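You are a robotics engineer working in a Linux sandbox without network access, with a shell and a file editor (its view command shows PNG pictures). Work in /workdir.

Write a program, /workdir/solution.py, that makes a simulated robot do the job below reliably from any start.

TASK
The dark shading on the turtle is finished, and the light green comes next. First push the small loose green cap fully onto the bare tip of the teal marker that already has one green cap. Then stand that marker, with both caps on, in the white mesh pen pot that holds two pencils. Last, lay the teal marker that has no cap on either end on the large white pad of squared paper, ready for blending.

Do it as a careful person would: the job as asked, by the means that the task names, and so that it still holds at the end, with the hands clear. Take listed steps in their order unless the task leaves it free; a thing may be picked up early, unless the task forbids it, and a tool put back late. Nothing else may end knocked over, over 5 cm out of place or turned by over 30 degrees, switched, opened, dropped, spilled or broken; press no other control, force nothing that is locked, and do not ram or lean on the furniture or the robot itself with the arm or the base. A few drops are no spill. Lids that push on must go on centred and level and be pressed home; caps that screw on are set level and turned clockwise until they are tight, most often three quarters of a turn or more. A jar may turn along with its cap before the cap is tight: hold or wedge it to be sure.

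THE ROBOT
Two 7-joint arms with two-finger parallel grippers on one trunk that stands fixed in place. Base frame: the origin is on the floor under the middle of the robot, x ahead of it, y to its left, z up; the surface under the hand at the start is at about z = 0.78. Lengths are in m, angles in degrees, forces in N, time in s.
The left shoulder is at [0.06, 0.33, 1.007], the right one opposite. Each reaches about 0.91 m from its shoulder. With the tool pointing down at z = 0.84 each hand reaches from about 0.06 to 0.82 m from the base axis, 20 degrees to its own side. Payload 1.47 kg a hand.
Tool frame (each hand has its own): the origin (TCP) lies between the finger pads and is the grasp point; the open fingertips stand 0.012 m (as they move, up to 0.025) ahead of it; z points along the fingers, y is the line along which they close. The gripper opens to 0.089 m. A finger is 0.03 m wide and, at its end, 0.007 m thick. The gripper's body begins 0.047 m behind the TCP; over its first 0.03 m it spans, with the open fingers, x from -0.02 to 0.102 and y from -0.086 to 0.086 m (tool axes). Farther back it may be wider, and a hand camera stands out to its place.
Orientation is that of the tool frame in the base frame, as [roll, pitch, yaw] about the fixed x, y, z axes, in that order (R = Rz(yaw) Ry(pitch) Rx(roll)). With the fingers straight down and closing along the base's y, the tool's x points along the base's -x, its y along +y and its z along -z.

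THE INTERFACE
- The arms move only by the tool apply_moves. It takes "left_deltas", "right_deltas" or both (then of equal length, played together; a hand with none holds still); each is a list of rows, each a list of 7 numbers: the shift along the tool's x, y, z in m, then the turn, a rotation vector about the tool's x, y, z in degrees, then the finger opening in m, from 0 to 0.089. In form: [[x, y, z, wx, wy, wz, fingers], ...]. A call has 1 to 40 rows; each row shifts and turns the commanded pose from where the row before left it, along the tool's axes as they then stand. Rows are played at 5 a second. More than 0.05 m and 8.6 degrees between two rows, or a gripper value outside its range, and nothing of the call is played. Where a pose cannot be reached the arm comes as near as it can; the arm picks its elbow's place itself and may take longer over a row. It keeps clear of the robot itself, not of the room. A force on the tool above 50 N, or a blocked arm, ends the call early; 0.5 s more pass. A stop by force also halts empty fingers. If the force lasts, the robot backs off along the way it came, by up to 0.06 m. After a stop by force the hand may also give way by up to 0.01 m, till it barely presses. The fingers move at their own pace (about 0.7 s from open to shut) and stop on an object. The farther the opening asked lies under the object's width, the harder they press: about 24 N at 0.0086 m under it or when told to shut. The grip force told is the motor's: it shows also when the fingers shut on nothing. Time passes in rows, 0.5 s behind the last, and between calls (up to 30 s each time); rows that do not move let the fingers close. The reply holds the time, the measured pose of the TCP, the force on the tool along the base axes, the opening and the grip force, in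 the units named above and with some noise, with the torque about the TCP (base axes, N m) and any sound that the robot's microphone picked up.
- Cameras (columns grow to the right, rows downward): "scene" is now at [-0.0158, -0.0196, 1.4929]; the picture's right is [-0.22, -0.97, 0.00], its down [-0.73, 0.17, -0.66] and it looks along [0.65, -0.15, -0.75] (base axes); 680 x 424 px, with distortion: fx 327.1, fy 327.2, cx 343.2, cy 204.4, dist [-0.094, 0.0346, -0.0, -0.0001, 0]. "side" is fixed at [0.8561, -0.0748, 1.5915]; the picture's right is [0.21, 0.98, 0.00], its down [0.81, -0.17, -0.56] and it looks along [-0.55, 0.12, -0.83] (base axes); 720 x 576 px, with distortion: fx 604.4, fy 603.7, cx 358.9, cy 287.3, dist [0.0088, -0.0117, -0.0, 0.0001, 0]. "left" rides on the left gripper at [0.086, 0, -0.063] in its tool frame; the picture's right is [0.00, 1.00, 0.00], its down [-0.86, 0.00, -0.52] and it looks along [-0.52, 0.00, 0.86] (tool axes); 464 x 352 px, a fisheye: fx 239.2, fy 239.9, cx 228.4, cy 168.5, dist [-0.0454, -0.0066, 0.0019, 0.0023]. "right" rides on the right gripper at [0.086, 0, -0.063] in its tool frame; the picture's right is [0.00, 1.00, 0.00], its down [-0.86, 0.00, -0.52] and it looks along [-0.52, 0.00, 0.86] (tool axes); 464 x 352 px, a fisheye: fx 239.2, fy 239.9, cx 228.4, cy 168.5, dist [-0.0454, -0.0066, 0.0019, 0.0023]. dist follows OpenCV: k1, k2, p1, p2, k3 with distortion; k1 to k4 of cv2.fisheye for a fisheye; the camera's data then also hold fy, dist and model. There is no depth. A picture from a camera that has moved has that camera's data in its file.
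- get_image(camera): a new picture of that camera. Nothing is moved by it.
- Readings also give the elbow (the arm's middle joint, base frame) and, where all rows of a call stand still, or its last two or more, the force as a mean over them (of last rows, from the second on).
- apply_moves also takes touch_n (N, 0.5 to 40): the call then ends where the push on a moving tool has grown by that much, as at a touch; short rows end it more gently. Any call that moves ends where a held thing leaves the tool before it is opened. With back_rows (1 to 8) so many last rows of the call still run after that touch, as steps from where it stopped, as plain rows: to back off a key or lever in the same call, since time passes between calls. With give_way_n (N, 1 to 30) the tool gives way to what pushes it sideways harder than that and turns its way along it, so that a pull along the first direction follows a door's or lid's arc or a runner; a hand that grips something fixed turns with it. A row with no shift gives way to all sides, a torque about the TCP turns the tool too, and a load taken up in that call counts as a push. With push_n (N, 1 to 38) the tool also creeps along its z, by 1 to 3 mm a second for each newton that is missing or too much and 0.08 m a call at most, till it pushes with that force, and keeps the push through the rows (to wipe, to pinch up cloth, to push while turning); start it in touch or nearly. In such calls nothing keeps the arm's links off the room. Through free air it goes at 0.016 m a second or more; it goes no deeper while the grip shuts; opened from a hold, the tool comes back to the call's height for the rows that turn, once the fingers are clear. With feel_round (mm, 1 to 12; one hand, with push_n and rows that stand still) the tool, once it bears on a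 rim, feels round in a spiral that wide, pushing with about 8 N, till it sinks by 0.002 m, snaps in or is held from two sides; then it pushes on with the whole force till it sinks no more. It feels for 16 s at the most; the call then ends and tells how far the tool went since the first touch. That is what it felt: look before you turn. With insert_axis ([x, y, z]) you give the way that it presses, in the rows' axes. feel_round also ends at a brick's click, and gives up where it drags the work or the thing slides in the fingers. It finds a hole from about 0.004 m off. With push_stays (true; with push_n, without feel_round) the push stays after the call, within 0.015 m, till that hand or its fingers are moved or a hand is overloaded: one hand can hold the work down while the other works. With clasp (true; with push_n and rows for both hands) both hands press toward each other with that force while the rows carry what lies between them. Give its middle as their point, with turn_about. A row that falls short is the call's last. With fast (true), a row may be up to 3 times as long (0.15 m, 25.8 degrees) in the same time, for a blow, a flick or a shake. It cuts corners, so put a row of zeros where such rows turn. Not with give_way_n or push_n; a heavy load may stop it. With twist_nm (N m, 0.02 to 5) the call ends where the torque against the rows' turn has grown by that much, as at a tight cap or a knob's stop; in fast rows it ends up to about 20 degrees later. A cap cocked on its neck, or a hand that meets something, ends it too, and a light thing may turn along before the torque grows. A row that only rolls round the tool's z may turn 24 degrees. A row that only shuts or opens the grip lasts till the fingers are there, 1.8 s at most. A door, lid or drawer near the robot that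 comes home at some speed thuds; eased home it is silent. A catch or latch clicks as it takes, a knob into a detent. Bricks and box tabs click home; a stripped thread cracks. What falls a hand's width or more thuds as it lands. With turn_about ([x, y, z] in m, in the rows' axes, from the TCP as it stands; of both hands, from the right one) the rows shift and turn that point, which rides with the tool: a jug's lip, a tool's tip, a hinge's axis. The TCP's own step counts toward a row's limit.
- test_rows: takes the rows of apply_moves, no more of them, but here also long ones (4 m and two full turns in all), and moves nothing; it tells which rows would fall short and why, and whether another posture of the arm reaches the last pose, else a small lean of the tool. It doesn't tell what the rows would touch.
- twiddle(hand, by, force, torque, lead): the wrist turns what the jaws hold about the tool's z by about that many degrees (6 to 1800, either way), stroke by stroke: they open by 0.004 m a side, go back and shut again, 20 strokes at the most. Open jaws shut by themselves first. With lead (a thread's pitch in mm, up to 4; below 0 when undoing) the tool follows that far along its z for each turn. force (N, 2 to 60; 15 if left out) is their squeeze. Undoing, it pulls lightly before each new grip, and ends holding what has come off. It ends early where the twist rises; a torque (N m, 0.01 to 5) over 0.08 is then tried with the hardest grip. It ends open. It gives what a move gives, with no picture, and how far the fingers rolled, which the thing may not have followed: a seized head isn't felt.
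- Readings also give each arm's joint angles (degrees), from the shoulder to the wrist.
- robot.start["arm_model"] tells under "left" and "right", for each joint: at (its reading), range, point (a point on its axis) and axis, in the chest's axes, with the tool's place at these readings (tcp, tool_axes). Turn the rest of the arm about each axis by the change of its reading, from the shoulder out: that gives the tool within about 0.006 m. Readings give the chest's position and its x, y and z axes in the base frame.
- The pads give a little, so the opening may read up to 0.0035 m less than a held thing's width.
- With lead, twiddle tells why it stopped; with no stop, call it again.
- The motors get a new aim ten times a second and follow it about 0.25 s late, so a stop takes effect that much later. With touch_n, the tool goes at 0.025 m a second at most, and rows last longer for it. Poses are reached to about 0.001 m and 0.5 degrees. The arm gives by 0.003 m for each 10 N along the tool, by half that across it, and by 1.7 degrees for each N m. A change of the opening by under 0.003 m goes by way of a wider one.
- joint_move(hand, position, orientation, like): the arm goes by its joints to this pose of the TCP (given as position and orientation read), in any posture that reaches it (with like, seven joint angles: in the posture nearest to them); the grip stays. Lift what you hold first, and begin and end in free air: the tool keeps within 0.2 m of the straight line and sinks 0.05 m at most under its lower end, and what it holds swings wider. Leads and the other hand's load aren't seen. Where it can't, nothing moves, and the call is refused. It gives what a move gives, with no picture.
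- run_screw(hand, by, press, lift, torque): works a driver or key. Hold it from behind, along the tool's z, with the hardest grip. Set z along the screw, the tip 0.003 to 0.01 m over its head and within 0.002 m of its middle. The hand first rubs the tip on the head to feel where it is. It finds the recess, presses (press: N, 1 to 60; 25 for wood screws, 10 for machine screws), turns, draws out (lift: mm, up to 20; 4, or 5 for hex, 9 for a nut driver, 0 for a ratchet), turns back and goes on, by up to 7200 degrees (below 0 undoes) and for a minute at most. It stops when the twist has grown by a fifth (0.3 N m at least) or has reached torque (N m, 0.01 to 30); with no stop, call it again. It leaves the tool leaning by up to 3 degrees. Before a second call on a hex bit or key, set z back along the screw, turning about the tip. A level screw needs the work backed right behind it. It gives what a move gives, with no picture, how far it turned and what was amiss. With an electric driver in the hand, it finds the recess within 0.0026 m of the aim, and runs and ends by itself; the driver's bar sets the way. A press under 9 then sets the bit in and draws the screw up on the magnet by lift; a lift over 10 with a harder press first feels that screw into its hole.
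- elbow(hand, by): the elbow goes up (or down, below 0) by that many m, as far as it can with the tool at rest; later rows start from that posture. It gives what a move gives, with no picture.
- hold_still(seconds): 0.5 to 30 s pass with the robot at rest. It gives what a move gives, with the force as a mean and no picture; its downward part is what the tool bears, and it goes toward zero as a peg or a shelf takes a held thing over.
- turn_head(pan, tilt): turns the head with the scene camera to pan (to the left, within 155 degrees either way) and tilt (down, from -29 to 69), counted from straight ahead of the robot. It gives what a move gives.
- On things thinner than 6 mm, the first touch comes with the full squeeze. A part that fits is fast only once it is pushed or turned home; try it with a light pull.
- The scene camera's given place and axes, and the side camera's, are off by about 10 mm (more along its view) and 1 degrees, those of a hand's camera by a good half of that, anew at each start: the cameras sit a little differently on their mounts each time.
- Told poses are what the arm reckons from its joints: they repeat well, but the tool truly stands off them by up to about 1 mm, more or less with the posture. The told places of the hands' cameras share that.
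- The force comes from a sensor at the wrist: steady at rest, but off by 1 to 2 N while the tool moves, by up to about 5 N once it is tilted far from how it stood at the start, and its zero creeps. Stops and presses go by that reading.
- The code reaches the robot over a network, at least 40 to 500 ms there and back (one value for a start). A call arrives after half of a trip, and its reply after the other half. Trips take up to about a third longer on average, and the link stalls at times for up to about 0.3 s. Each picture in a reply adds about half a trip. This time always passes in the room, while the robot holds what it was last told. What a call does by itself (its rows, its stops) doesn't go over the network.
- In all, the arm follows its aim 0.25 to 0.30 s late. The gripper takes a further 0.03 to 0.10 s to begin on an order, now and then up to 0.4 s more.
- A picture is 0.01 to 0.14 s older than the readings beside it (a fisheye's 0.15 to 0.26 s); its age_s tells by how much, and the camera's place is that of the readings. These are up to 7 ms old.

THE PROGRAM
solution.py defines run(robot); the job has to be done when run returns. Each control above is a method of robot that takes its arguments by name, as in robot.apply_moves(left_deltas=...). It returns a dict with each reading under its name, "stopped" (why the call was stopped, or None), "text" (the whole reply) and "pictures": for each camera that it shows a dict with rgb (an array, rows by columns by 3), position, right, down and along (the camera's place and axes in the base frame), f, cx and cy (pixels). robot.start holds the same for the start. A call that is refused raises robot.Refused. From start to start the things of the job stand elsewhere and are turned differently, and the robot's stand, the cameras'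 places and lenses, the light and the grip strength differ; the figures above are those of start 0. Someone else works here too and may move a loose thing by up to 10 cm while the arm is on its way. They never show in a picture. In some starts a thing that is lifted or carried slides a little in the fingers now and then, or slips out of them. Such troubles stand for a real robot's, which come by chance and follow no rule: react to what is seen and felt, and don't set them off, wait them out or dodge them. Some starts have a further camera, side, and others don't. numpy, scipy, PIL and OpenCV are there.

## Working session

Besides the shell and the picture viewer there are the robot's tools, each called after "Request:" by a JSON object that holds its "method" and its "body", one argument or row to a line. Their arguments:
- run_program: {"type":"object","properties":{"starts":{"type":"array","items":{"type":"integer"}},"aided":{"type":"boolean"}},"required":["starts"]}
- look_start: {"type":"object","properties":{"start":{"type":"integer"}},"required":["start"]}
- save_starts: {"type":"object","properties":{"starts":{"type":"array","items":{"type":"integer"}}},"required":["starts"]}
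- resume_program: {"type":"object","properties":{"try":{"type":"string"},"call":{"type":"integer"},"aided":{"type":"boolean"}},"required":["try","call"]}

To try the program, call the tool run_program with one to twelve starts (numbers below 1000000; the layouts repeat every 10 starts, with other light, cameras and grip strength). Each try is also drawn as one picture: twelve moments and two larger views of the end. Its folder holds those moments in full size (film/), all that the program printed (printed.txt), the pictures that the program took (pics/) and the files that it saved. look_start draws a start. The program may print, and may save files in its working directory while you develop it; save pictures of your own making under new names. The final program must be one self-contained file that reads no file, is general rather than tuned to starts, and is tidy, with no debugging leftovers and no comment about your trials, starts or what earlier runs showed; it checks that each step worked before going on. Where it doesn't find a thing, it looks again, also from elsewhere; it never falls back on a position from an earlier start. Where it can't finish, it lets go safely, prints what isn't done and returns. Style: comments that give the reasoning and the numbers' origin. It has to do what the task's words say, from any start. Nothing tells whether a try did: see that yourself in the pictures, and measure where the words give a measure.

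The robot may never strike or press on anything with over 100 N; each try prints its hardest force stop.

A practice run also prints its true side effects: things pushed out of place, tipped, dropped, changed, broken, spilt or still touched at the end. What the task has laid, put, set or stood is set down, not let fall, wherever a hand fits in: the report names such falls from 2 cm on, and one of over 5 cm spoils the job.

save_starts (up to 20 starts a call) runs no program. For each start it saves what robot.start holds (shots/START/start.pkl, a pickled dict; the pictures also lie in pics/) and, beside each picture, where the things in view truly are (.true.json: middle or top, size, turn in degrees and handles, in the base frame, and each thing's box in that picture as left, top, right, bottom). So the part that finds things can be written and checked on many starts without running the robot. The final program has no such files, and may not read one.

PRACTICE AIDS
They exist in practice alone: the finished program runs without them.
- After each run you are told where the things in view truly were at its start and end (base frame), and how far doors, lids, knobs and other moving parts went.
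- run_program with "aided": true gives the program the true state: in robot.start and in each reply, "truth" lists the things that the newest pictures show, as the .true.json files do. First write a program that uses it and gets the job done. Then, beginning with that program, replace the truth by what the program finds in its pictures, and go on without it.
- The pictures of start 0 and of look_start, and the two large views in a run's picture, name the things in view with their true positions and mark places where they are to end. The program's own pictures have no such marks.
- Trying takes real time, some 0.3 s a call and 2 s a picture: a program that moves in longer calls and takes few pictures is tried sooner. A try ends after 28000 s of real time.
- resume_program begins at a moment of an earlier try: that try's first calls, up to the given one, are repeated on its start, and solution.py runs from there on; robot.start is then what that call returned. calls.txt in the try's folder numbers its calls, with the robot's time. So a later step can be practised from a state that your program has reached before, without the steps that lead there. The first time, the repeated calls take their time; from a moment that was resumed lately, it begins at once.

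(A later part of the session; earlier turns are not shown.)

```bash
cd /workdir && sed -n 780,1200p solution.py
```

```text
    pairs = list(itertools.product(range(len(pens)), range(len(views))))
    for pixels in np.geomspace(reach, 2, 7):
        edges = [edges_near(pens[i][0], poses(x)[i], views[k], pixels) for i, k in pairs]
        x = robust_fit(lambda v: misses(v) / (0.3 * pixels), x, spread, 1, 3)
    return poses(x)


# ---------------------------------------------------------------- hands and their moves

FINGERTIP = 0.0255  # how far the ends of nearly shut fingers stand ahead of the TCP
# Finger openings: to travel and look, to come down round a pen with 10 mm to spare a side, and to let go of one.
OPEN, GAPE, AJAR = 0.06, 0.034, 0.025
EASY_POSTURE = [45, -15, -30, 110, -5, 70, -100]  # elbow up and a little outward
ROW_SHIFT, ROW_TURN = 0.035, 8  # brisk, yet under the limits of a row
CLUTTER = 0.025  # stamps and boxes are lower than this; they aren't looked for but passed over
TALL = 0.175  # the pencils, and a marker that stands in the pot, are lower than this


class Mishap(Exception):
    """A step went wrong in a way that a fresh look and another go may mend."""


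def line(start, goal, step=ROW_SHIFT):
    """Poses one row apart from start (left out) to goal."""
    far, angle = difference(start, goal)
    count = int(max(far / step, angle / ROW_TURN)) + 1
    spin = Rotation.from_matrix(start[:3, :3].T @ goal[:3, :3]).as_rotvec()
    return [shift((goal - start)[:3, 3] * s) @ start @ nudge([0, 0, 0, *spin * s]) for s in np.arange(1, count + 1) / count]


def crowding(room):
    """A cost for passing near things: none from 0.025 m on, unbearable under 0.003 m."""
    return np.where(room < 0.003, np.inf, 4 * np.maximum(0, 1 - room / 0.025) ** 2)


def gripper_balls(opening):
    """Balls that cover a gripper, its camera and its wrist, in the tool's axes."""
    balls = [(0.09, 0, -0.075, 0.033), (0.06, 0, -0.105, 0.025), (0, 0, -0.18, 0.05), (0, 0, -0.24, 0.055)]
    for side in (1, -1):
        y = side * opening / 2
        balls += [(x, y + side * 0.004, z, 0.0045) for x in (-0.011, 0, 0.011) for z in (0.021, 0.011, 0)]
        balls += [(0, y + side * 0.008, -0.014, 0.016), (0, y + side * 0.02, -0.034, 0.018),
                  (0, y * 0.7 + side * 0.032, -0.058, 0.02), (0, side * 0.022, -0.098, 0.042), (0, side * 0.015, -0.135, 0.045)]
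    return np.array(balls)


def gripper_screens(T, width):
    """Boxes round the body, the fingers and their links of a gripper at pose T, for View."""
    screens = [(T, (-0.042, -0.05, -0.35), (0.042, 0.05, -0.048))]
    for side in (1, -1):
        y = side * width / 2
        screens += [(T, (-0.015, y, -0.014), (0.015, y + side * 0.012, FINGERTIP)),
                    (T, (-0.019, y + side * 0.004, -0.04), (0.019, y + side * 0.03, -0.014)),
                    (T, (-0.019, side * 0.006, -0.08), (0.019, y + side * 0.045, -0.035))]
    return screens


class Hand:
    """One arm with its gripper and its camera."""

    def __init__(self, name, start):
        self.name, self.side = name, 1 if name == "left" else -1
        self.chain = Chain(start["arm_model"][name], pose(np.transpose(start["chest axes"]), start["chest position"]))
        self.opening = OPEN  # as last asked for
        self.mount, self.tint = np.eye(4), None  # of its camera
        self.load, self.hold = None, None  # the thing held, and its pose in the tool's axes
        self.tangled = False  # whether it has just fallen short, so that its posture needs seeing to
        self.missed = []  # all poses that it has fallen short of
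        # Beside the head camera's view of the table, above everything on it, and with the wrist mid-range.
        self.rest = downward([0.30, self.side * 0.58, 1.05], self.side * 70)
        self.read(start)

    def read(self, reply):
        angles = Rotation.from_euler("xyz", reply[self.name + "_orientation"], degrees=True)
        self.pose = pose(angles.as_matrix(), reply[self.name + "_position"])
        self.joints = np.array(reply[self.name + "_joint angles"])
        self.width = reply[self.name + "_gripper_width"]
        if self.load:
            self.load.pose = self.pose @ self.hold

    def own_balls(self):
        """Balls that cover the gripper and its load, in the tool's axes."""
        if not self.load:
            return gripper_balls(self.opening)
        return np.vstack([gripper_balls(2 * HALF), move_balls(self.hold, self.load.own_balls())])

    def arm_balls(self, poses):
        """Balls along the arm for each of these tool poses; two arms can't come nearer than 0.13 m."""
        points = self.chain.forward(np.radians(self.chain.solve(poses, self.joints)[0]))[1]
        centres = np.hstack([np.linspace(points[:, 0], points[:, 3], 4, False, axis=1), np.linspace(points[:, 3], points[:, 4], 7, axis=1)])
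        return np.insert(centres, 3, 0.065, 2)

    def balls(self, poses):
        return np.hstack([move_balls(poses, self.own_balls()), self.arm_balls(poses)])

    def swivel(self):
        """By how many degrees the elbow is swung away from straight above the line from shoulder to wrist."""
        shoulder, elbow, wrist = self.chain.forward(np.radians([self.joints]))[1][0, [0, 3, 4]]
        return np.degrees(np.arccos(unit(np.cross(wrist - shoulder, elbow - shoulder)) @ unit(np.cross(wrist - shoulder, EZ))))

    def strain(self, poses):
        return self.chain.solve(poses, self.joints)[1]


class Rig:
    """The robot: keeps its readings, moves its hands round the known things, takes pictures."""

    def __init__(self, robot, things):
        self.robot, self.things = robot, things
        self.hands = [Hand(name, robot.start) for name in ("left", "right")]
        self.table = 0.78  # as told; calibration measures it
        # The x amid the things as they are first found. Loads are handled about there, so that what
        # falls and rolls stays clear of the table's front edge and of the clutter at the back.
        self.middle = None
        self.heard = ""  # all sounds so far
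        self.mishaps = 0  # since a step last worked

    def other(self, hand):
        return self.hands[1 - self.hands.index(hand)]

    def hand_with(self, thing):
        return next((hand for hand in self.hands if hand.load is thing), None)

    def call(self, control, **arguments):
        try:
            reply = getattr(self.robot, control)(**arguments)
        except self.robot.Refused as refusal:
            raise Mishap(f"{control} was refused: {refusal}")
        self.heard += str(reply.get("heard", ""))
        for hand in self.hands:
            hand.read(reply)
        # Fingers that were told to shut come together when what they held is gone.
        lost = [hand for hand in self.hands if hand.load and hand.width < HALF]
        names = " and ".join(hand.load.name for hand in lost)
        for hand in lost:
            fallen, hand.load = hand.load, None
            fallen.lose()
            fallen.last = None
        if lost:
            raise Mishap(f"{names} slipped out of the fingers")
        return reply

    def look(self, hand, loads=False):
        """A view from the hand's camera. Held things count as screens, unless they are what is looked at."""
        screens = []
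        for each in self.hands:
            screens += gripper_screens(each.pose, each.width)
            if each.load and not loads:
                low, high = each.load.ends
                screens.append((each.load.pose, (-0.01, -0.01, low - 0.004), (0.01, 0.01, high + 0.004)))
        return View(self.robot.get_image(camera=hand.name)["pictures"][hand.name], hand.mount, hand.tint, screens)

    def play(self, paths, step=ROW_SHIFT, **options):
        """Takes hands through lists of poses, together. Tells whether that was stopped on the way."""
        rows = {}
        for hand, path in paths.items():
            poses = [hand.pose]
            for goal in path:
                poses += line(poses[-1], goal, step) if not np.allclose(poses[-1], goal) else []
            moves = [inverse(A) @ B for A, B in zip(poses, poses[1:])]
            rows[hand] = [[*D[:3, 3], *Rotation.from_matrix(D[:3, :3]).as_rotvec(degrees=True)] for D in moves]
        # Two still rows outlast the arm's lag and a picture's age.
        count = max(map(len, rows.values())) + 2
        for first in range(0, count, 40):
            deltas = {hand.name + "_deltas": [[*map(float, row), hand.opening] for row in (own + [[0] * 6] * count)[first:min(first + 40, count)]]
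                      for hand, own in rows.items()}
            if self.call("apply_moves", **deltas, **options)["stopped"]:
                return True
        return False

    def move(self, paths, step=ROW_SHIFT):
        """The same through free air, where each hand has to arrive."""
        stopped = self.play(paths, step)
        for hand, path in paths.items():
            far, angle = difference(hand.pose, path[-1])
            if stopped or far > 0.005 or angle > 3:
                hand.tangled = self.other(hand).tangled = True
                hand.missed.append(path[-1])
                raise Mishap(f"the {hand.name} hand didn't get where it should")

    def feel(self, hand, path, force):
        """Creeps along a path; tells whether the hand met something. Rows of 2 mm keep that gentle."""
        return self.play({hand: path}, step=0.002, touch_n=force)

    def set_fingers(self, hand, opening):
        hand.opening = opening
        self.call("apply_moves", **{hand.name + "_deltas": [[0] * 6 + [opening]] * 3})

    def obstacles(self, *but):
        """The balls of the things that stand or lie on the table."""
        return np.vstack([thing.balls() for thing in self.things if not self.hand_with(thing) and thing not in but])

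    def unknown(self):
        """How high things may stand whose places aren't known."""
        return TALL if any(isinstance(thing, Pot) and thing.pose is None for thing in self.things) else CLUTTER

    def effort(self, hand, poses):
        """The cost of each pose to the arm. The pose it has already is the cheapest, so that a fresh look
        doesn't overturn a plan. So that no plan is tried for ever, poses that it has fallen short of cost
        more, and with each mishap the liking shifts at random."""
        poses = np.asarray(poses)
        joints, cost = hand.chain.solve(poses, hand.joints)
        scale = np.array([1, 1, 1, 20])  # 0.02 m weigh as much as 15 degrees
        here, *missed = [np.minimum(np.linalg.norm((poses - T)[:, :3] * scale, axis=(1, 2)), 1) for T in [hand.pose] + hand.missed]
        cost += here + np.abs(joints - hand.joints).max(1) / 300 + sum(3 * (1 - apart) for apart in missed)
        whim = np.sin(np.sum(poses[:, :3] * scale * np.random.default_rng(self.mishaps).normal(size=(3, 4)), axis=(1, 2)))
        return cost + min(0.15 * self.mishaps, 0.6) * whim

    def route(self, hand, goal):
        """A path to goal, and how tight it is: 0 with all the room wanted, 1 within 6 mm of something."""
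        other, own = self.other(hand), hand.own_balls()
        others = np.vstack([self.obstacles(), other.balls([other.pose])[0]])

        def room(poses):
            stack = move_balls(poses, own)
            return np.minimum(gaps(stack, others), lowest(stack) - self.table - CLUTTER).min()

        # The tool's attitude follows the joints on their way, so that the wrist never winds past its end.
        joints, far = hand.chain.solve([goal], hand.joints)[0][0], difference(hand.pose, goal)[0]
        count = int(max(np.abs(joints - hand.joints).max() / 7, far / 0.03)) + 2
        swing = hand.chain.forward(np.radians(np.linspace(hand.joints, joints, count)))[0]
        tops = []
        for T in (hand.pose, goal):
            rises = np.arange(0, 0.4, 0.02)
            tops.append(T[2, 3] + rises[np.isfinite(hand.strain([shift(EZ * (rise + 0.02)) @ T for rise in rises]))].max(initial=0))
        wanted, options = min(0.025, room([hand.pose, goal]) - 0.002), []
        # A load goes as low as it safely can, so it hasn't far to fall; an empty hand that goes far stays high.
        hang = max(T[2, 3] - lowest(move_balls(T, own)) for T in (hand.pose, goal))
        least = hang + (self.unknown() if hand.load else TALL) if far > 0.1 else 0
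        for height in self.table + np.arange(min(least, 0.38), 0.39, 0.04):
            A, B = [shift(EZ * max(0, min(height, top) - T[2, 3])) @ T for T, top in zip((hand.pose, goal), tops)]
            across = [pose(T[:3, :3], at) for T, at in zip(swing, np.linspace(A[:3, 3], B[:3, 3], count))]
            path = line(hand.pose, A) + across[1:-1] + [B] + line(B, goal)
            options.append((max(wanted - room(path), 0), height, path))
        short, _, path = min(options, key=lambda option: option[:2])
        return path, short / max(wanted - 0.006, 0.002)

    def follow(self, hand, path):
        """A long move. Turns of the tool swing the elbow aside and that adds up, so it is raised again."""
        self.move({hand: path})
        if hand.swivel() > 25:
            self.call("elbow", hand=hand.name, by=0.3)

    def go(self, hand, goal, spare=0.05):
        """Takes a hand to goal, after taking the other away if the arms would come nearer than spare."""
        path, tight = self.route(hand, goal)
        other = self.other(hand)
        beside = gaps(hand.balls([hand.pose] + path), other.balls([other.pose])[0])
        if beside.min() < min(spare, beside[0] - 0.003) or tight > (1 if other.load else 0.2):
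            self.withdraw(other)
            path, tight = self.route(hand, goal)
        if tight > 1:
            raise Mishap(f"there is no clear way for the {hand.name} hand")
        self.follow(hand, path)

    def withdraw(self, hand):
        """Takes a hand to its own side: to rest if it is empty, else to some free place low over the table."""
        if hand.load:
            poses = [downward([x, hand.side * 0.42, self.table + z], yaw)
                     for x, z, yaw in itertools.product((self.middle - 0.08, self.middle), np.arange(0.09, 0.4, 0.04), range(0, 360, 30))]
            stack = move_balls(poses, hand.own_balls())
            room = np.minimum(gaps(stack, self.obstacles()) - 0.03, lowest(stack) - self.table - self.unknown())
            goal = poses[np.argmin(self.effort(hand, poses) + crowding(room) + 5 * lowest(stack))]
            return self.follow(hand, self.route(hand, goal)[0])
        hand.opening = OPEN
        if difference(hand.pose, hand.rest)[0] > 0.01 and self.play({hand: self.route(hand, hand.rest)[0]}):
            raise Mishap(f"the {hand.name} hand was stopped on its way to rest")
        # An arm's posture drifts as it works. Out here a move by the joints meets nothing and sets it right.
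        easy = hand.chain.solve([hand.rest], EASY_POSTURE)[0][0]
        if np.abs(easy - hand.joints).max() > 25:
            self.call("joint_move", hand=hand.name, position=hand.rest[:3, 3].tolist(), like=easy.tolist(),
                      orientation=Rotation.from_matrix(hand.rest[:3, :3]).as_euler("xyz", degrees=True).tolist())

    def untangle(self, hand):
        """Gives an arm that has fallen short an easier posture."""
        hand.tangled = False
        self.call("elbow", hand=hand.name, by=0.3)
        if not hand.load:
            self.withdraw(hand)


# ---------------------------------------------------------------- keeping track of the things

class Missing(Mishap):
    """A thing wasn't found anywhere on the table."""


def centred(hold):
    """A pen's pose in the tool's axes once the flat pads have squared it up and centred it."""
    T = frame(hold[:3, 3] * [1, 0, 1], hold[:3, 2] * [1, 0, 1], EY)
    return max((T @ turn(EZ, roll) for roll in (0, 90, 180, 270)), key=lambda T: T[:3, 1] @ hold[:3, 1])


class Finder:
    """Finds the things with the robot's cameras. The head's camera places them only to about 0.03 m
    and gives clues; what counts is what a hand's camera sees from near by."""

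    def __init__(self, rig):
        self.rig = rig
        self.viewpoints = []  # where a camera has stood in the present search

    def get_ready(self):
        """Takes first clues, and calibrates both hand cameras."""
        rig = self.rig
        rig.call("turn_head", pan=0, tilt=50)
        view = self.overview()
        for thing in rig.things:
            thing.clue = next(iter(self.likenesses(thing, view)), None)
        # Views of one stretch of table from places and angles far apart: (x, y, height, yaw, lean).
        spots = [(0.40, 0.40, 0.24, 60, (10, -15)), (0.42, 0.20, 0.24, 130, (20, 20)),
                 (0.56, 0.24, 0.22, 90, (-20, 10)), (0.52, 0.34, 0.22, 30, (-15, -10))]
        # A good calibration has 400 or more patches that agree; with far fewer, other wood is tried.
        for back in (0, 0.05):
            groups = [[] for _ in rig.hands]
            for x, y, height, yaw, (forward, outward) in spots:
                goals = {hand: downward([x - back, hand.side * y, rig.table + height], hand.side * yaw, (forward, hand.side * outward))
                         for hand in rig.hands}
                rig.move({hand: rig.route(hand, goal)[0] for hand, goal in goals.items()})
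                for hand, group in zip(rig.hands, groups):
                    group.append(rig.look(hand))
            mounts, table, agreed = calibrate(groups, rig.table)
            if agreed.min() > 100:
                break
        rig.table = table
        for hand, mount, group in zip(rig.hands, mounts, groups):
            hand.mount, hand.tint = mount, wood_tint(group, table)

    def overview(self):
        """The head camera's view, with the arms out of it."""
        for hand in self.rig.hands:
            self.rig.withdraw(hand)
        view = View(self.rig.robot.get_image(camera="scene")["pictures"]["scene"])
        view.tint = wood_tint([view], self.rig.table)
        return view

    def likenesses(self, thing, view):
        """The places where a view has something like the thing, the likeliest first."""
        return [apply(T, thing.middle) for fit, _, T in locate(thing, view, self.rig.table) if fit > 0.5 * thing.sure][:4]

    def mistaken(self, pen, T, fit, view):
        """Whether what fits a pen at pose T is rather one of the other pens, or a part of it."""
        for rival in self.rig.things:
            if isinstance(rival, Pen) and rival is not pen and not self.rig.hand_with(rival):
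                for other_fit, _, R in locate(rival, view, self.rig.table, apply(T, pen.middle), 0.08)[:1]:
                    overlap = gaps(move_balls([T], pen.own_balls()), move_balls(R, rival.own_balls()))[0] < -HALF
                    if overlap and other_fit / rival.sure > fit / pen.sure:
                        return True
        return False

    def sight(self, thing, view, near=None):
        """Looks for a thing in a view, near a point or else near where it was; tells whether it is there."""
        was = None if thing.pose is None else apply(thing.pose, thing.middle)
        for fit, support, T in locate(thing, view, self.rig.table, was if near is None else near):
            if fit < 0.7 * thing.sure or fit + support < thing.sure:
                continue
            anew = was is None or np.linalg.norm(apply(T, thing.middle) - was) > 0.012
            if anew and isinstance(thing, Pen) and self.mistaken(thing, T, fit, view):
                continue
            thing.pose, thing.views = T, ([] if anew else thing.views[-2:]) + [view]
            thing.study(view)
            return True
        return False

    def find_again(self, thing, hand):
        """Checks from where a hand is that a thing hasn't gone; someone else works here too."""
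        view = self.rig.look(hand)
        if not self.sight(thing, view):
            thing.lose()
        # The pot is the one tall thing that the hands work round, so any good view of it is used.
        for pot in self.rig.things:
            if isinstance(pot, Pot) and pot is not thing and pot.pose is not None and view.shows(apply(pot.pose, pot.middle)):
                self.sight(pot, view)
        return thing.pose is not None

    def still_there(self, pen, hand):
        """Whether a pen is where it was, now that the open fingers are round it and hide much of it."""
        view = self.rig.look(hand)
        T, = fit_outlines([(pen, shift(apply(pen.pose, pen.middle)), [0.002, 0.002, 0.001, 0.01, 0.01, 0.03])], [view], 10)
        return pen.score(T[None], view, alone=False)[0] > 0.4

    def look_over(self, point):
        """A view down on a point of the table from a side not yet tried, or None if no hand gets there."""
        rig, options = self.rig, []
        target = np.array([*point[:2], rig.table])
        for hand in rig.hands:
            hand.opening = hand.opening if hand.load else OPEN
            outward = unit(target[:2] - hand.chain.points[0, :2])
            leans = np.repeat([0, 15, 30], 12)
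            poses = np.array([downward(target, 30 * i, outward * lean) for i, lean in enumerate(leans)])
            poses[:, 2, 3] += rig.table + TALL + 0.01 - lowest(move_balls(poses, hand.own_balls()))
            # The middle of what the fingers leave of the picture is 18 degrees off the tool's z, seen from the camera's place.
            cameras, rays = apply(poses, [[0.086, 0, -0.063]])[:, 0], poses[:, :3, :3] @ unit([-0.325, 0, 1])
            distances = (rig.table - cameras[:, 2]) / rays[:, 2]
            moves = target - cameras - rays * distances[:, None]
            poses[:, :3, 3] += moves
            # A hand with a load had better keep still, but on its own side it would be in the other's way.
            in_the_way = bool(rig.other(hand).load) and target[1] * hand.side < -0.2
            cost = rig.effort(hand, poses) + 15 * distances + 3 * bool(hand.load) + 20 * in_the_way
            for seen in self.viewpoints:
                cost += 3 * np.exp(-np.sum((cameras + moves - seen) ** 2, 1) / 0.08 ** 2)
            options.append((cost.min(), hand, poses[cost.argmin()]))
        cost, hand, goal = min(options, key=lambda option: option[0])
        if np.isinf(cost):
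            return None
        rig.go(hand, goal)
        view = rig.look(hand)
        self.viewpoints.append(view.pose[:3, 3])
        return view

    def clues(self, thing):
        """Places to look at: where it was, what the head's camera suggests, then all the table in reach."""
        if thing.clue is not None:
            yield thing.clue
        yield from self.likenesses(thing, self.overview())
        for i, x in enumerate((0.5, 0.3, 0.7)):
            yield from (np.array([x, y, self.rig.table]) for y in np.linspace(0.45, -0.45, 6) * (-1) ** i)

    def need(self, thing):
        """Searches for a thing unless its place is known."""
        if thing.pose is not None:
            return
```

```bash
cd /workdir && sed -n 1200,1480p solution.py
```

```text
            return
        self.viewpoints = []
        for point in self.clues(thing):
            # What shows only at the edge of a picture, or not in all its details, is looked at again.
            confirmed = False
            for _ in range(3):
                view = self.look_over(point)
                if view and self.sight(thing, view, point):
                    looked_at, point = point, apply(thing.pose, thing.middle)
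                    confirmed = np.linalg.norm((point - looked_at)[:2]) < 0.06
                if thing.pose is None or confirmed and thing.clear:
                    break
            if confirmed:
                return
            thing.pose, thing.views = None, []
        raise Missing(f"{thing.name} is nowhere to be seen")

    def measure_holds(self, hands, cameras=None):
        """Measures how these hands hold their loads, which can slide and swivel between the pads.
        Tells whether the pictures showed that."""
        views = [self.rig.look(hand, loads=True) for hand in cameras or hands]
        pads = [hand.pose @ shift(EZ * 0.015) for hand in hands]
        play = [0.003, 0.0007, 0.003, 0.005, 0.06, 0.005]

        def score(pen, poses):
            """Seen end on, a barrel is dark or grey with gloss, so the better view counts most."""
            scores = [pen.score(poses, view, alone=False) for view in views]
            return 0.7 * np.max(scores, 0) + 0.3 * np.mean(scores, 0)

        # Slides of a few mm and degrees are within the fit's reach, and a right fit scores over 0.5. Larger ones
        # are searched for only if need be: by sliding glossy parts out of sight, a search can gain 0.1 for nothing.
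        best, holds = 0.15, None
        for search in (False, True):
            for hand, axes in zip(hands, pads):
                pen = hand.load
                pen.pose = hand.pose @ centred(hand.hold)
                if search:
                    pivot = apply(inverse(pen.pose), axes[:3, 3])
                    pen.pose = climb(functools.partial(score, pen), pen.pose, pivot, axes[:3, 1], 0.016, 30, 13)[1]
            poses = fit_outlines([(hand.load, axes, play) for hand, axes in zip(hands, pads)], views, 8 if search else 25)
            fit = min(score(hand.load, T[None])[0] for hand, T in zip(hands, poses))
            if fit > best + 0.1:
                best, holds = fit, [inverse(hand.pose) @ T for hand, T in zip(hands, poses)]
                if fit > 0.45:
                    break
        for hand, hold in zip(hands, holds or [hand.hold for hand in hands]):
            hand.load.pose, hand.hold = hand.pose @ hold, hold
        return holds is not None

    def check_holds(self, hands):
        if not self.measure_holds(hands):
            raise Mishap("the pictures don't show how the fingers hold their load")

    def stands_in(self, marker, pot):
        """Takes fresh looks into the pot for the capped end of a marker that stands on its floor."""
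        top = Pen(marker.name, [(-0.025, 0, HALF, HALF, TEAL)] + CAP_PARTS)  # what shows above the rim

        def disc(step, z):
            points = Chart((-0.03, -0.03), (0.03, 0.03), z, step).points.reshape(-1, 3)
            return points[np.linalg.norm(points[:, :2], axis=1) < POT_RADIUS - HALF]

        stands = np.array([frame(foot, rim - foot, EY) for foot in disc(0.015, POT_FLOOR) for rim in disc(0.003, POT_HEIGHT)])
        pot.lose()
        self.need(pot)
        for again in range(3):
            view = again and self.look_over(pot.pose[:3, 3]) or pot.views[-1]
            poses = pot.pose @ stands @ shift(-EZ * marker.ends[0])
            top.pose = poses[top.score(poses, view, alone=False).argmax()]
            T, = fit_outlines([(top, top.pose, [0.003, 0.003, 0.002, 0.1, 0.1, 0.4])], [view])
            if top.score(T[None], view, alone=False)[0] > 0.45:
                marker.pose = T
                return True
        return False

    def lies_on(self, marker, pad):
        """Takes a fresh look at the pad; tells whether both ends of the marker are over it."""
        pad.lose()
        self.need(pad)
        if not self.sight(marker, pad.views[-1]):
            marker.lose()
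            self.need(marker)
        return np.abs(apply(inverse(pad.pose) @ marker.pose, np.outer(marker.ends, EZ))[:, :2]).max() < PAD_SIDE / 2


# ---------------------------------------------------------------- the job

STAND_OFF = 0.07  # from this far before a grasp the hand's camera has the thing in the middle of its picture
APART = 0.06  # between the marker's shoulder and the cap's mouth when they first meet: 0.03 m from the tip


def hides_marker(tool, cap):
    """Whether a cap's mouth points away from the camera of the tool that holds it. Cap and fingers would
    then hide a marker before it or in it, and neither could the tip be lined up nor the pot be hit."""
    return tool[..., :3, 0] @ cap[:3, 2] > 0.2


class Job:
    def __init__(self, robot):
        self.marker = Pen("the marker with the green cap", FINE_CAP + BARREL + BRUSH_END)
        self.bare = Pen("the marker without caps", FINE_END + BARREL + BRUSH_END)
        self.cap, self.pot, self.pad = Cap("the loose cap"), Pot("the pen pot"), Pad("the pad")
        self.rig = Rig(robot, [self.marker, self.bare, self.cap, self.pot, self.pad])
        self.finder = Finder(self.rig)

    # ------------------------------------------------------------ picking up

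    def grasps(self, pen):
        """Tool poses that take hold of a pen or cap where it is, and how awkward each hold is."""
        origin, axis, side = pen.pose[:3, 3], pen.pose[:3, 2], pen.pose[:3, 1]
        options = []  # (where the fingertips end, the line they close along, lean toward the camera's side, cost)
        if abs(axis[2]) > 0.7:
            # It stands. The fingers take the upper half, so the cameras see the half with the mouth;
            # if the mouth is up, only fingers that come from the side leave it free.
            top = apply(pen.pose, [0, 0, max(pen.ends, key=lambda z: z * axis[2])])
            leans = (0, -10, -20, 15, 30, 45, 60) if axis[2] > 0 else (60,)
            options = [(top - EZ * 0.019, apply(turn(EZ, spin), side), lean, abs(lean) / 40) for spin in (0, 90, 180, 270) for lean in leans]
        else:
            across = unit(np.cross(axis, EZ))  # puts the camera on the side that the axis points to
            if pen is self.cap:  # leaning toward the mouth leaves room for the other hand
                spots = [(0.024, way, lean, (35 - lean) / 20 + 4 * (lean < 0)) for way in (1, -1) for lean in (35, 20, 5, -10, -20)]
            elif pen is self.bare:
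                spots = [(-BARREL_LENGTH / 2 + by, way, lean, abs(lean) / 30 + abs(by) * 50)
                         for by in (0, 0.025, -0.025) for way in (1, -1) for lean in (0, 15, 30, -10)]
            elif self.snapped():  # by an end, leaning so that the gripper stays above the pot's rim
                spots = [(z, way, lean, (45 - lean) / 20) for z, way in ((0.014, -1), (-0.014 - BARREL_LENGTH, 1)) for lean in (45, 30, 15)]
            else:  # near the tip, yet far enough that the fingers don't hide it
                spots = [(-0.034 - by, way, lean, abs(lean) / 30 + (way < 0) * 4 + by * 70)
                         for by in (0, 0.03) for way in (1, -1) for lean in (0, 15, 30, -10)]
            for z, way, lean, cost in spots:
                # The lower corner of a finger ends 2 mm above what the thing lies on.
                tips = origin + axis * z + EZ * (0.002 - HALF + 0.013 * abs(np.sin(np.radians(lean))))
                options.append((tips, across * way, lean, cost))
        poses = np.array([frame(tips, -EZ, y) @ turn(EY, lean) @ shift(-EZ * FINGERTIP) for tips, y, lean, _ in options])
        return poses, np.array([option[3] for option in options]) + 8.0 * (pen is self.cap) * hides_marker(poses, pen.pose)

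    def best_grasp(self, hand, pen, then=()):
        """The best grasp for this hand and its cost; then are poses of which the thing is to reach one."""
        rig = self.rig
        poses, cost = self.grasps(pen)
        before, others = poses @ shift(-EZ * STAND_OFF), rig.obstacles(pen)
        room = np.minimum(gaps(move_balls(poses, gripper_balls(GAPE)), others), gaps(move_balls(before, gripper_balls(OPEN)), others))
        cost += hand.strain(poses) + rig.effort(hand, before) + crowding(room)
        if len(then):
            cost += [min(10, hand.strain(then @ inverse(pen.pose) @ T).min()) for T in poses]
        return poses[cost.argmin()], cost.min()

    def pick_up(self, hand, pen, then=()):
        rig, finder = self.rig, self.finder
        seen = False
        for _ in range(6):
            finder.need(pen)
            grasp, cost = self.best_grasp(hand, pen, then)
            if np.isinf(cost):
                pen.lose()
                raise Mishap(f"the {hand.name} hand can't take {pen.name} where it is")
            above = grasp @ shift(-EZ * STAND_OFF)
            far, angle = difference(hand.pose, above)
            if seen and far < 0.02:
                break
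            hand.opening = OPEN
            rig.go(hand, above)
            seen = finder.find_again(pen, hand)
        else:
            raise Mishap(f"{pen.name} doesn't stay in view")
        hand.opening = GAPE
        if angle > 25:
            rig.go(hand, above)
        rig.move({hand: [above, grasp @ shift(-EZ * 0.035)]})
        if rig.feel(hand, [grasp], 3):
            rig.move({hand: [shift(EZ * 0.001) @ hand.pose]})
        # The fingers shut only if they are down and the thing is still between them.
        if difference(hand.pose, grasp)[0] < 0.005 and finder.still_there(pen, hand):
            rig.set_fingers(hand, 0)
            if abs(hand.width - 2 * HALF) < 0.003:
                hand.load, hand.hold, pen.views = pen, centred(inverse(hand.pose) @ pen.pose), []
                lifted = shift(EZ * 0.004) @ hand.pose
                rig.move({hand: [lifted, lifted @ shift(-EZ * 0.04)]}, step=0.015)
                return
            rig.set_fingers(hand, GAPE)
        pen.lose()
        rig.move({hand: [above]})
        raise Mishap(f"the fingers missed {pen.name}")

    def fetch(self, hand, pen, then=()):
        """Gets a thing into this hand."""
        if hand.load is pen:
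            return
        other = self.rig.other(hand)
        if other.load is pen:
            self.put_down(other)
        self.put_down(hand)
        self.finder.need(pen)
        if np.isinf(self.best_grasp(hand, pen)[1]):
            # Either another pen lies too close for the fingers, or the other hand has to bring it within reach.
            near = [each for each in self.lying_pens() if each is not pen and gaps([pen.balls()], each.balls())[0] < 0.04]
            for mover, moved in [(hand, each) for each in near] + [(other, each) for each in [pen] + near]:
                if np.isfinite(self.best_grasp(mover, moved)[1]):
                    self.put_down(mover)
                    self.pick_up(mover, moved)
                    self.put_down(mover)
                    break
        self.pick_up(hand, pen, then)

    def lying_pens(self):
        """The markers and the cap, as far as they are known to be on the table."""
        return [pen for pen in self.rig.things if isinstance(pen, Pen) and pen.pose is not None
                and not self.rig.hand_with(pen) and apply(pen.pose, pen.middle)[2] < self.rig.table + 0.03]

    def take(self, pen, then):
        """The hand that holds a pen, after picking it up with the one that suits where it is to go."""
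        hand = self.rig.hand_with(pen)
        if not hand:
            self.finder.need(pen)
            hand = min(self.rig.hands, key=lambda hand: self.best_grasp(hand, pen, then)[1])
            self.fetch(hand, pen, then)
        return hand

    # ------------------------------------------------------------ setting down

    def best_place(self, hand, places, cost, height):
        """Of poses for the held thing, the tool pose for the one that suits the hand best, coming from
        this height above it; None if it reaches none."""
        rig, poses = self.rig, places @ inverse(hand.hold)
        fingers = move_balls(poses, gripper_balls(AJAR))
        cost = cost + hand.strain(poses) + rig.effort(hand, shift(EZ * height) @ poses) + crowding(gaps(fingers, rig.obstacles()))
        cost[lowest(fingers) < rig.table - 0.005] = np.inf
        return poses[cost.argmin()] if np.isfinite(cost.min()) else None

    def let_go(self, hand):
        """Opens just enough and draws the fingers straight back."""
        hand.load = None
        self.rig.set_fingers(hand, AJAR)
        self.rig.move({hand: [hand.pose @ shift(-EZ * STAND_OFF)]}, step=0.015)

    def set_down(self, hand, goal):
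        """Lowers the held thing until it bears on something, and lets go if that is about at goal."""
        start, name = hand.pose, hand.load.name
        # The force reading wavers while the arm moves, so only a second early stop counts. A hand's own
        # camera tells how far its load hangs down to about 7 mm, hence the 12 mm either way.
        for early in (0.004, 0.012):
            self.rig.feel(hand, [shift(-EZ * 0.012) @ goal], 2.5)
            if hand.pose[2, 3] - goal[2, 3] < early:
                return self.let_go(hand)
        self.rig.move({hand: [start]}, step=0.01)
        raise Mishap(f"{name} met something on its way down")

    def put_down(self, hand):
        """Sets what the hand holds on a free spot of the table which both hands reach."""
        if not hand.load:
            return
        rig, pen, places = self.rig, hand.load, []
        self.finder.measure_holds([hand])
        for x, y, yaw in itertools.product(rig.middle - np.array([0.01, 0.06, 0.11]), np.arange(-0.14, 0.23, 0.06), np.arange(0, 360, 45)):
            # A marker that is held by an end has to slant, or the gripper would meet the table.
            for roll, slant in itertools.product((0, 90, 180, 270), (0, 0.22, -0.22)):
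                middle = [x, y, rig.table + HALF + abs(slant) * np.ptp(pen.ends) / 2]
                places.append(frame(middle, heading(yaw) + EZ * slant, EZ) @ turn(EZ, roll) @ shift(-pen.middle))
            if pen is self.cap:  # best on its mouth, since that is how it is best taken
                places.append(frame([x, y, rig.table], EZ, heading(yaw)))
        places = np.array(places)
        rise = np.abs(places[:, 2, 2])
        cost = 5 * np.linalg.norm(places[:, :2, 3] - [rig.middle, 0.04], axis=1) + np.where(rise > 0.9, -1, 30 * rise)
        cost += crowding(gaps(move_balls(places, pen.own_balls()), rig.obstacles()) - 0.05)
        goal = self.best_place(hand, places, cost, 0.03)
        if goal is None:
            raise Mishap(f"there is no place to put {pen.name} down")
        rig.go(hand, shift(EZ * 0.03) @ goal)
        self.set_down(hand, goal)
        pen.lose()  # it may have rolled or tipped as it was let go

    def deliver(self, pen, target, places, height):
        """Takes a marker to a height above one of the places() at a target, looks again from there at
        the target and at how the fingers hold the marker by now, and sets it down."""
        rig, finder = self.rig, self.finder
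        finder.need(target)
        hand, seen, missed_at = self.take(pen, places()[0]), False, np.inf
        for _ in range(6):
            finder.need(target)
            goal = self.best_place(hand, *places(), height)
            if goal is None:
                self.put_down(hand)
```

```bash
cd /workdir && sed -n 1480,1720p solution.py
```

```text
                self.put_down(hand)
                target.lose()
                raise Mishap(f"the {hand.name} hand can't get {pen.name} to {target.name} as it holds it")
            above = shift(EZ * height) @ goal
            far, angle = difference(hand.pose, above)
            if seen and far < 0.012 and angle < 8:
                rig.move({hand: [above]})
                return self.set_down(hand, goal)
            rig.go(hand, above)
            finder.check_holds([hand])
            # A target that was missed from here, and then found unmoved, just doesn't show to this camera.
            seen = np.linalg.norm(target.pose[:3, 3] - missed_at) < 0.005 or finder.find_again(target, hand)
            if not seen:
                missed_at = target.last[:3, 3]
        raise Mishap(f"{target.name} doesn't stay in view")

    # ------------------------------------------------------------ step 1: the cap

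    def survey(self):
        """Finds the things that this step works with or round."""
        things = self.pot, self.bare, self.cap, self.marker
        for thing in things:
            self.finder.need(thing)
        if self.rig.middle is None:
            self.rig.middle = np.mean([apply(thing.pose, thing.middle)[0] for thing in things])

    def take_marker_and_cap(self):
        """The hand that holds the marker and the one that holds the cap, after fetching both."""
        rig, marker, cap = self.rig, self.marker, self.cap
        # The capper should be on the pot's side: its hold at the marker's very end is the one that can stand it there.
        holder = rig.hands[0 if marker.pose[1, 3] - cap.pose[1, 3] - 2 * self.pot.pose[1, 3] > 0 else 1]
        if rig.hand_with(marker) or rig.hand_with(cap):
            holder = rig.hand_with(marker) or rig.other(rig.hand_with(cap))
        capper = rig.other(holder)
        # Passing one thing over may take the other out of its hand.
        for hand, pen in ((holder, marker), (capper, cap), (holder, marker)):
            self.fetch(hand, pen)
        if capper.load is not cap:
            raise Mishap("the cap had to be put down to pass the marker over")
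        if hides_marker(capper.pose, cap.pose):
            self.put_down(capper)
            raise Mishap("the cap had to be put down to be taken another way")
        return holder, capper

    def meeting(self, holder, capper):
        """Where the marker is best held out and how the cap is turned about it, or None."""
        rig = self.rig
        places = np.array([frame([x, y, rig.table + z], heading(way) * np.cos(rise) + EZ * np.sin(rise), heading(way + 90)) @ turn(EZ, roll)
                           for x, y, z in itertools.product((rig.middle - 0.01, rig.middle + 0.05), (-0.08, 0.02, 0.10, 0.18), (0.11, 0.15))
                           for way in capper.side * np.array([60, 90, 120]) for rise in np.radians([0, 15, 30, 45])
                           for roll in (0, 40, -40, 180, 220, 140)])

        def cost(hand, poses):
            stack = move_balls(poses, hand.own_balls())
            room = np.minimum(gaps(stack, rig.obstacles()) - 0.02, lowest(stack) - rig.table - CLUTTER - 0.005)
            return rig.effort(hand, poses) + crowding(room) + 0.3 * np.arccos(np.clip(-poses[:, 2, 2], -1, 1)) ** 2

        first = cost(holder, places @ inverse(holder.hold)) + 3 * places[:, 2, 3]  # low, so that nothing can fall far
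        best, fingers, options = np.argsort(first)[:400], gripper_balls(2 * HALF), []
        for roll in (turn(EZ, degrees) for degrees in (0, 90, 180, 270)):
            between = holder.hold @ roll @ inverse(capper.hold)
            barrel = move_balls(holder.hold, self.marker.own_balls()[:-4])
            room = gaps(move_balls([between], fingers), np.vstack([fingers, barrel]))[0]
            # With the two pairs of fingers crosswise, each camera sees the error that the other can't.
            total = first[best] + crowding(room) + 2 * abs(between[1, 1])
            total += np.mean([cost(capper, places[best] @ shift(EZ * gap) @ roll @ inverse(capper.hold)) for gap in (0, APART)], 0)
            options += [(each, place, roll) for each, place in zip(total, places[best]) if np.isfinite(each)]
        for _, place, roll in sorted(options, key=lambda option: option[0])[:40]:
            poses = {holder: [place @ inverse(holder.hold)], capper: [place @ roll @ inverse(capper.hold)]}
            if all(gaps(a.arm_balls(poses[a]), b.balls(poses[b])[0]) > 0.02 for a, b in itertools.permutations(poses)):
                return place, roll
        return None

    def meet(self, holder, capper):
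        """Holds the marker out, and the cap a little way before its tip."""
        rig, plan = self.rig, self.meeting(holder, capper)
        if plan is None:
            self.put_down(capper)
            self.put_down(holder)
            raise Mishap("tip and cap can't be brought together as they are held")
        place, roll = plan
        capper.hold = capper.hold @ inverse(roll)  # a cap is the same from its four sides
        goals = {capper: place @ shift(EZ * APART) @ inverse(capper.hold), holder: place @ inverse(holder.hold)}
        if any(far > 0.02 or angle > 10 for far, angle in (difference(hand.pose, goal) for hand, goal in goals.items())):
            rig.go(capper, goals[capper], 0.02)
            rig.go(holder, place @ shift(-EZ * 0.03) @ inverse(holder.hold), 0.01)
            rig.go(capper, goals[capper], 0.01)
        if any(difference(hand.pose, goal)[0] > 0.04 for hand, goal in goals.items()):
            raise Mishap("the hands are in each other's way")
        rig.move({hand: [goal] for hand, goal in goals.items()}, step=0.015)

    def ahead(self, capper, gap):
        """The capper's pose that puts the cap's mouth on the marker's axis, this far before its shoulder."""
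        return self.marker.pose @ shift(EZ * gap) @ inverse(capper.hold)

    def gap(self):
        return (inverse(self.marker.pose) @ self.cap.pose)[2, 3]

    def line_up(self, holder, capper):
        """Looks and corrects till the cap is just before the tip."""
        for _ in range(4):
            self.finder.check_holds([holder, capper])
            goal = self.ahead(capper, TIP_LENGTH + 0.006)
            far, angle = difference(self.cap.pose, goal @ capper.hold)
            self.rig.move({capper: [goal]}, step=0.01)
            if far < 0.002 and angle < 3:
                break

    def snapped(self):
        """Whether the cap is home: it snaps as it takes, and pops if it comes off again."""
        return self.rig.heard.rfind("snap") > self.rig.heard.rfind("pop")

    def push_on(self, capper):
        """Slides the cap over the tip and presses it home, which takes about 11 N."""
        rig = self.rig
        rig.feel(capper, [self.ahead(capper, TIP_LENGTH), self.ahead(capper, -0.004)], 3)  # the arms give a little
        gap = self.gap()
        # A cap that is 1.5 mm or more off catches on the cone behind the tip; feeling round finds the way on.
        if gap < 0.02 and not self.snapped():
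            rig.call("apply_moves", **{capper.name + "_deltas": [[0] * 7] * 2},
                     push_n=14, feel_round=3, insert_axis=(-capper.hold[:3, 2]).tolist())
        # That may end with the cap nearly home, but pressed with no more than 8 N.
        if self.gap() < 0.006 and not self.snapped():
            rig.feel(capper, [self.ahead(capper, -0.018)], 12)
        if not self.snapped():
            rig.move({capper: [self.ahead(capper, TIP_LENGTH), self.ahead(capper, APART)]}, step=0.005)
            if abs(gap - TIP_LENGTH) < 0.004:  # the tip met the cap's closed end
                capper.hold = capper.hold @ shift(EZ * CAP_LENGTH) @ turn(EY, 180)
            raise Mishap("the cap didn't snap on")

    def cap_marker(self):
        rig = self.rig
        if not self.snapped():
            self.survey()
            holder, capper = self.take_marker_and_cap()
            self.meet(holder, capper)
            self.line_up(holder, capper)
            self.push_on(capper)
        # From now on they are one thing, which stays with the hand that has the cap.
        self.marker.parts = FINE_CAP + BARREL + CAP_PARTS
        rig.things = [thing for thing in rig.things if thing is not self.cap]
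        holder, capper = rig.hand_with(self.marker), rig.hand_with(self.cap)
        if capper:
            capper.load = self.marker
            if holder:
                self.let_go(holder)
            self.finder.measure_holds([capper], rig.hands)

    # ------------------------------------------------------------ step 2: the pot

    def places_in_pot(self):
        """Poses of the marker upright in the pot, in the room on either side of the pencils, and their costs."""
        pot, (low, high) = self.pot, self.marker.ends
        if not pot.pencils:
            pot.lose()
            raise Mishap("the pencils in the pot don't show")
        spots = (heading(np.arange(0, 360, 10))[:, None] * np.arange(0.012, 0.028, 0.002)[:, None]).reshape(-1, 3)
        room = POT_RADIUS - np.linalg.norm(spots, axis=1)
        for foot, top in pot.pencils:
            room = np.minimum(room, to_segment(spots, foot * [1, 1, 0], top * [1, 1, 0]) - PENCIL_RADIUS)
        along = unit((pot.pencils[0][1] - pot.pencils[0][0]) * [1, 1, 0])
        side = np.cross(EZ, along)
        places, cost = [], []
        for way in (1, -1):
            best = np.argmax(np.where(spots @ side * way > 0, room - 0.05 * np.abs(spots @ along), -1))
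            for up, spin in itertools.product((1, -1), range(0, 360, 45)):
                foot = spots[best] + EZ * (POT_FLOOR + (-low if up > 0 else high))
                places.append(pot.pose @ frame(foot, EZ * up, apply(turn(EZ, spin), side)))
                cost.append((0.016 - room[best]) / 0.005 + 0.3 * (spin % 90 > 0))
        return np.array(places), np.array(cost)

    def stand_marker(self):
        marker, pot = self.marker, self.pot
        self.finder.need(pot)
        # A marker that was last known near the pot may be in it already.
        if marker.pose is None and np.linalg.norm((marker.clue - pot.pose[:3, 3])[:2]) < 0.12 and self.finder.stands_in(marker, pot):
            return
        self.deliver(marker, pot, self.places_in_pot, POT_HEIGHT + 0.012)
        if not self.finder.stands_in(marker, pot):
            marker.lose()
            raise Mishap("the marker isn't seen standing in the pot")

    # ------------------------------------------------------------ step 3: the pad

    def places_on_pad(self):
        """Poses of the marker flat on the pad, and their costs: it had best lie near the middle, yet clear of the edges and of the card."""
        pad, z = self.pad, np.linspace(*self.bare.ends, 9)
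        grid = np.arange(-0.08, 0.081, 0.005)
        x, y, yaw = [a.ravel() for a in np.meshgrid(grid, grid, np.arange(0, 180, 5))]
        points = np.column_stack([x, y, 0 * x])[:, None] + heading(yaw)[:, None] * (z - z.mean())[:, None]
        room = edge = PAD_SIDE / 2 - np.abs(points).max((1, 2))
        if pad.card is not None:
            outside = np.abs(apply(inverse(pad.card), points)[..., :2]) - [CARD_LENGTH / 2, CARD_WIDTH / 2]
            room = np.minimum(edge, outside.max(2).min(1) - HALF)
        cost = np.where(edge > 0.008, (room.max() - room) / 0.005 + np.hypot(x, y) / 0.02, np.inf)
        best = np.argsort(cost)[:40]
        places = [pad.pose @ frame([x[i], y[i], HALF], heading(yaw[i] + flip), EZ) @ turn(EZ, roll) @ shift(-self.bare.middle)
                  for i in best for flip in (0, 180) for roll in (0, 90, 180, 270)]
        return np.array(places), np.repeat(cost[best], 8)

    def lay_marker(self):
        self.deliver(self.bare, self.pad, self.places_on_pad, 0.09)
        if not self.finder.lies_on(self.bare, self.pad):
            raise Mishap("the marker isn't seen lying on the pad")

    # ------------------------------------------------------------ all of it

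    def start_afresh(self):
        """Empties both hands and takes them to rest, each as far as it goes."""
        for action, hand in itertools.product((self.put_down, self.rig.withdraw), self.rig.hands):
            try:
                action(hand)
            except Mishap as mishap:
                print("While clearing the hands:", mishap)

    def carry_out(self):
        rig = self.rig
        steps = [("getting the cameras ready", self.finder.get_ready), ("capping the marker", self.cap_marker),
                 ("standing it in the pot", self.stand_marker), ("laying the other marker on the pad", self.lay_marker)]
        searches = 0
        while steps and rig.mishaps < 12 and searches < 3:
            try:
                for hand in sorted(rig.hands, key=lambda hand: bool(hand.load)):
                    if hand.tangled:
                        rig.untangle(hand)
                steps[0][1]()
                steps, rig.mishaps = steps[1:], 0
            except Mishap as mishap:
                print(f"While {steps[0][0]}: {mishap}.")
                rig.mishaps += 1
                searches += isinstance(mishap, Missing)
                if rig.mishaps % 4 == 0:
                    self.start_afresh()
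        self.start_afresh()
        print("Not done: " + ", ".join(name for name, _ in steps) + "." if steps else "The job is done.")


def run(robot):
    Job(robot).carry_out()
```

```bash
cd /workdir && cp solution.py dev/sol_024.py && md5sum solution.py
```

```text
bf6200a62c3c334a0626d27e409082e1  solution.py
```

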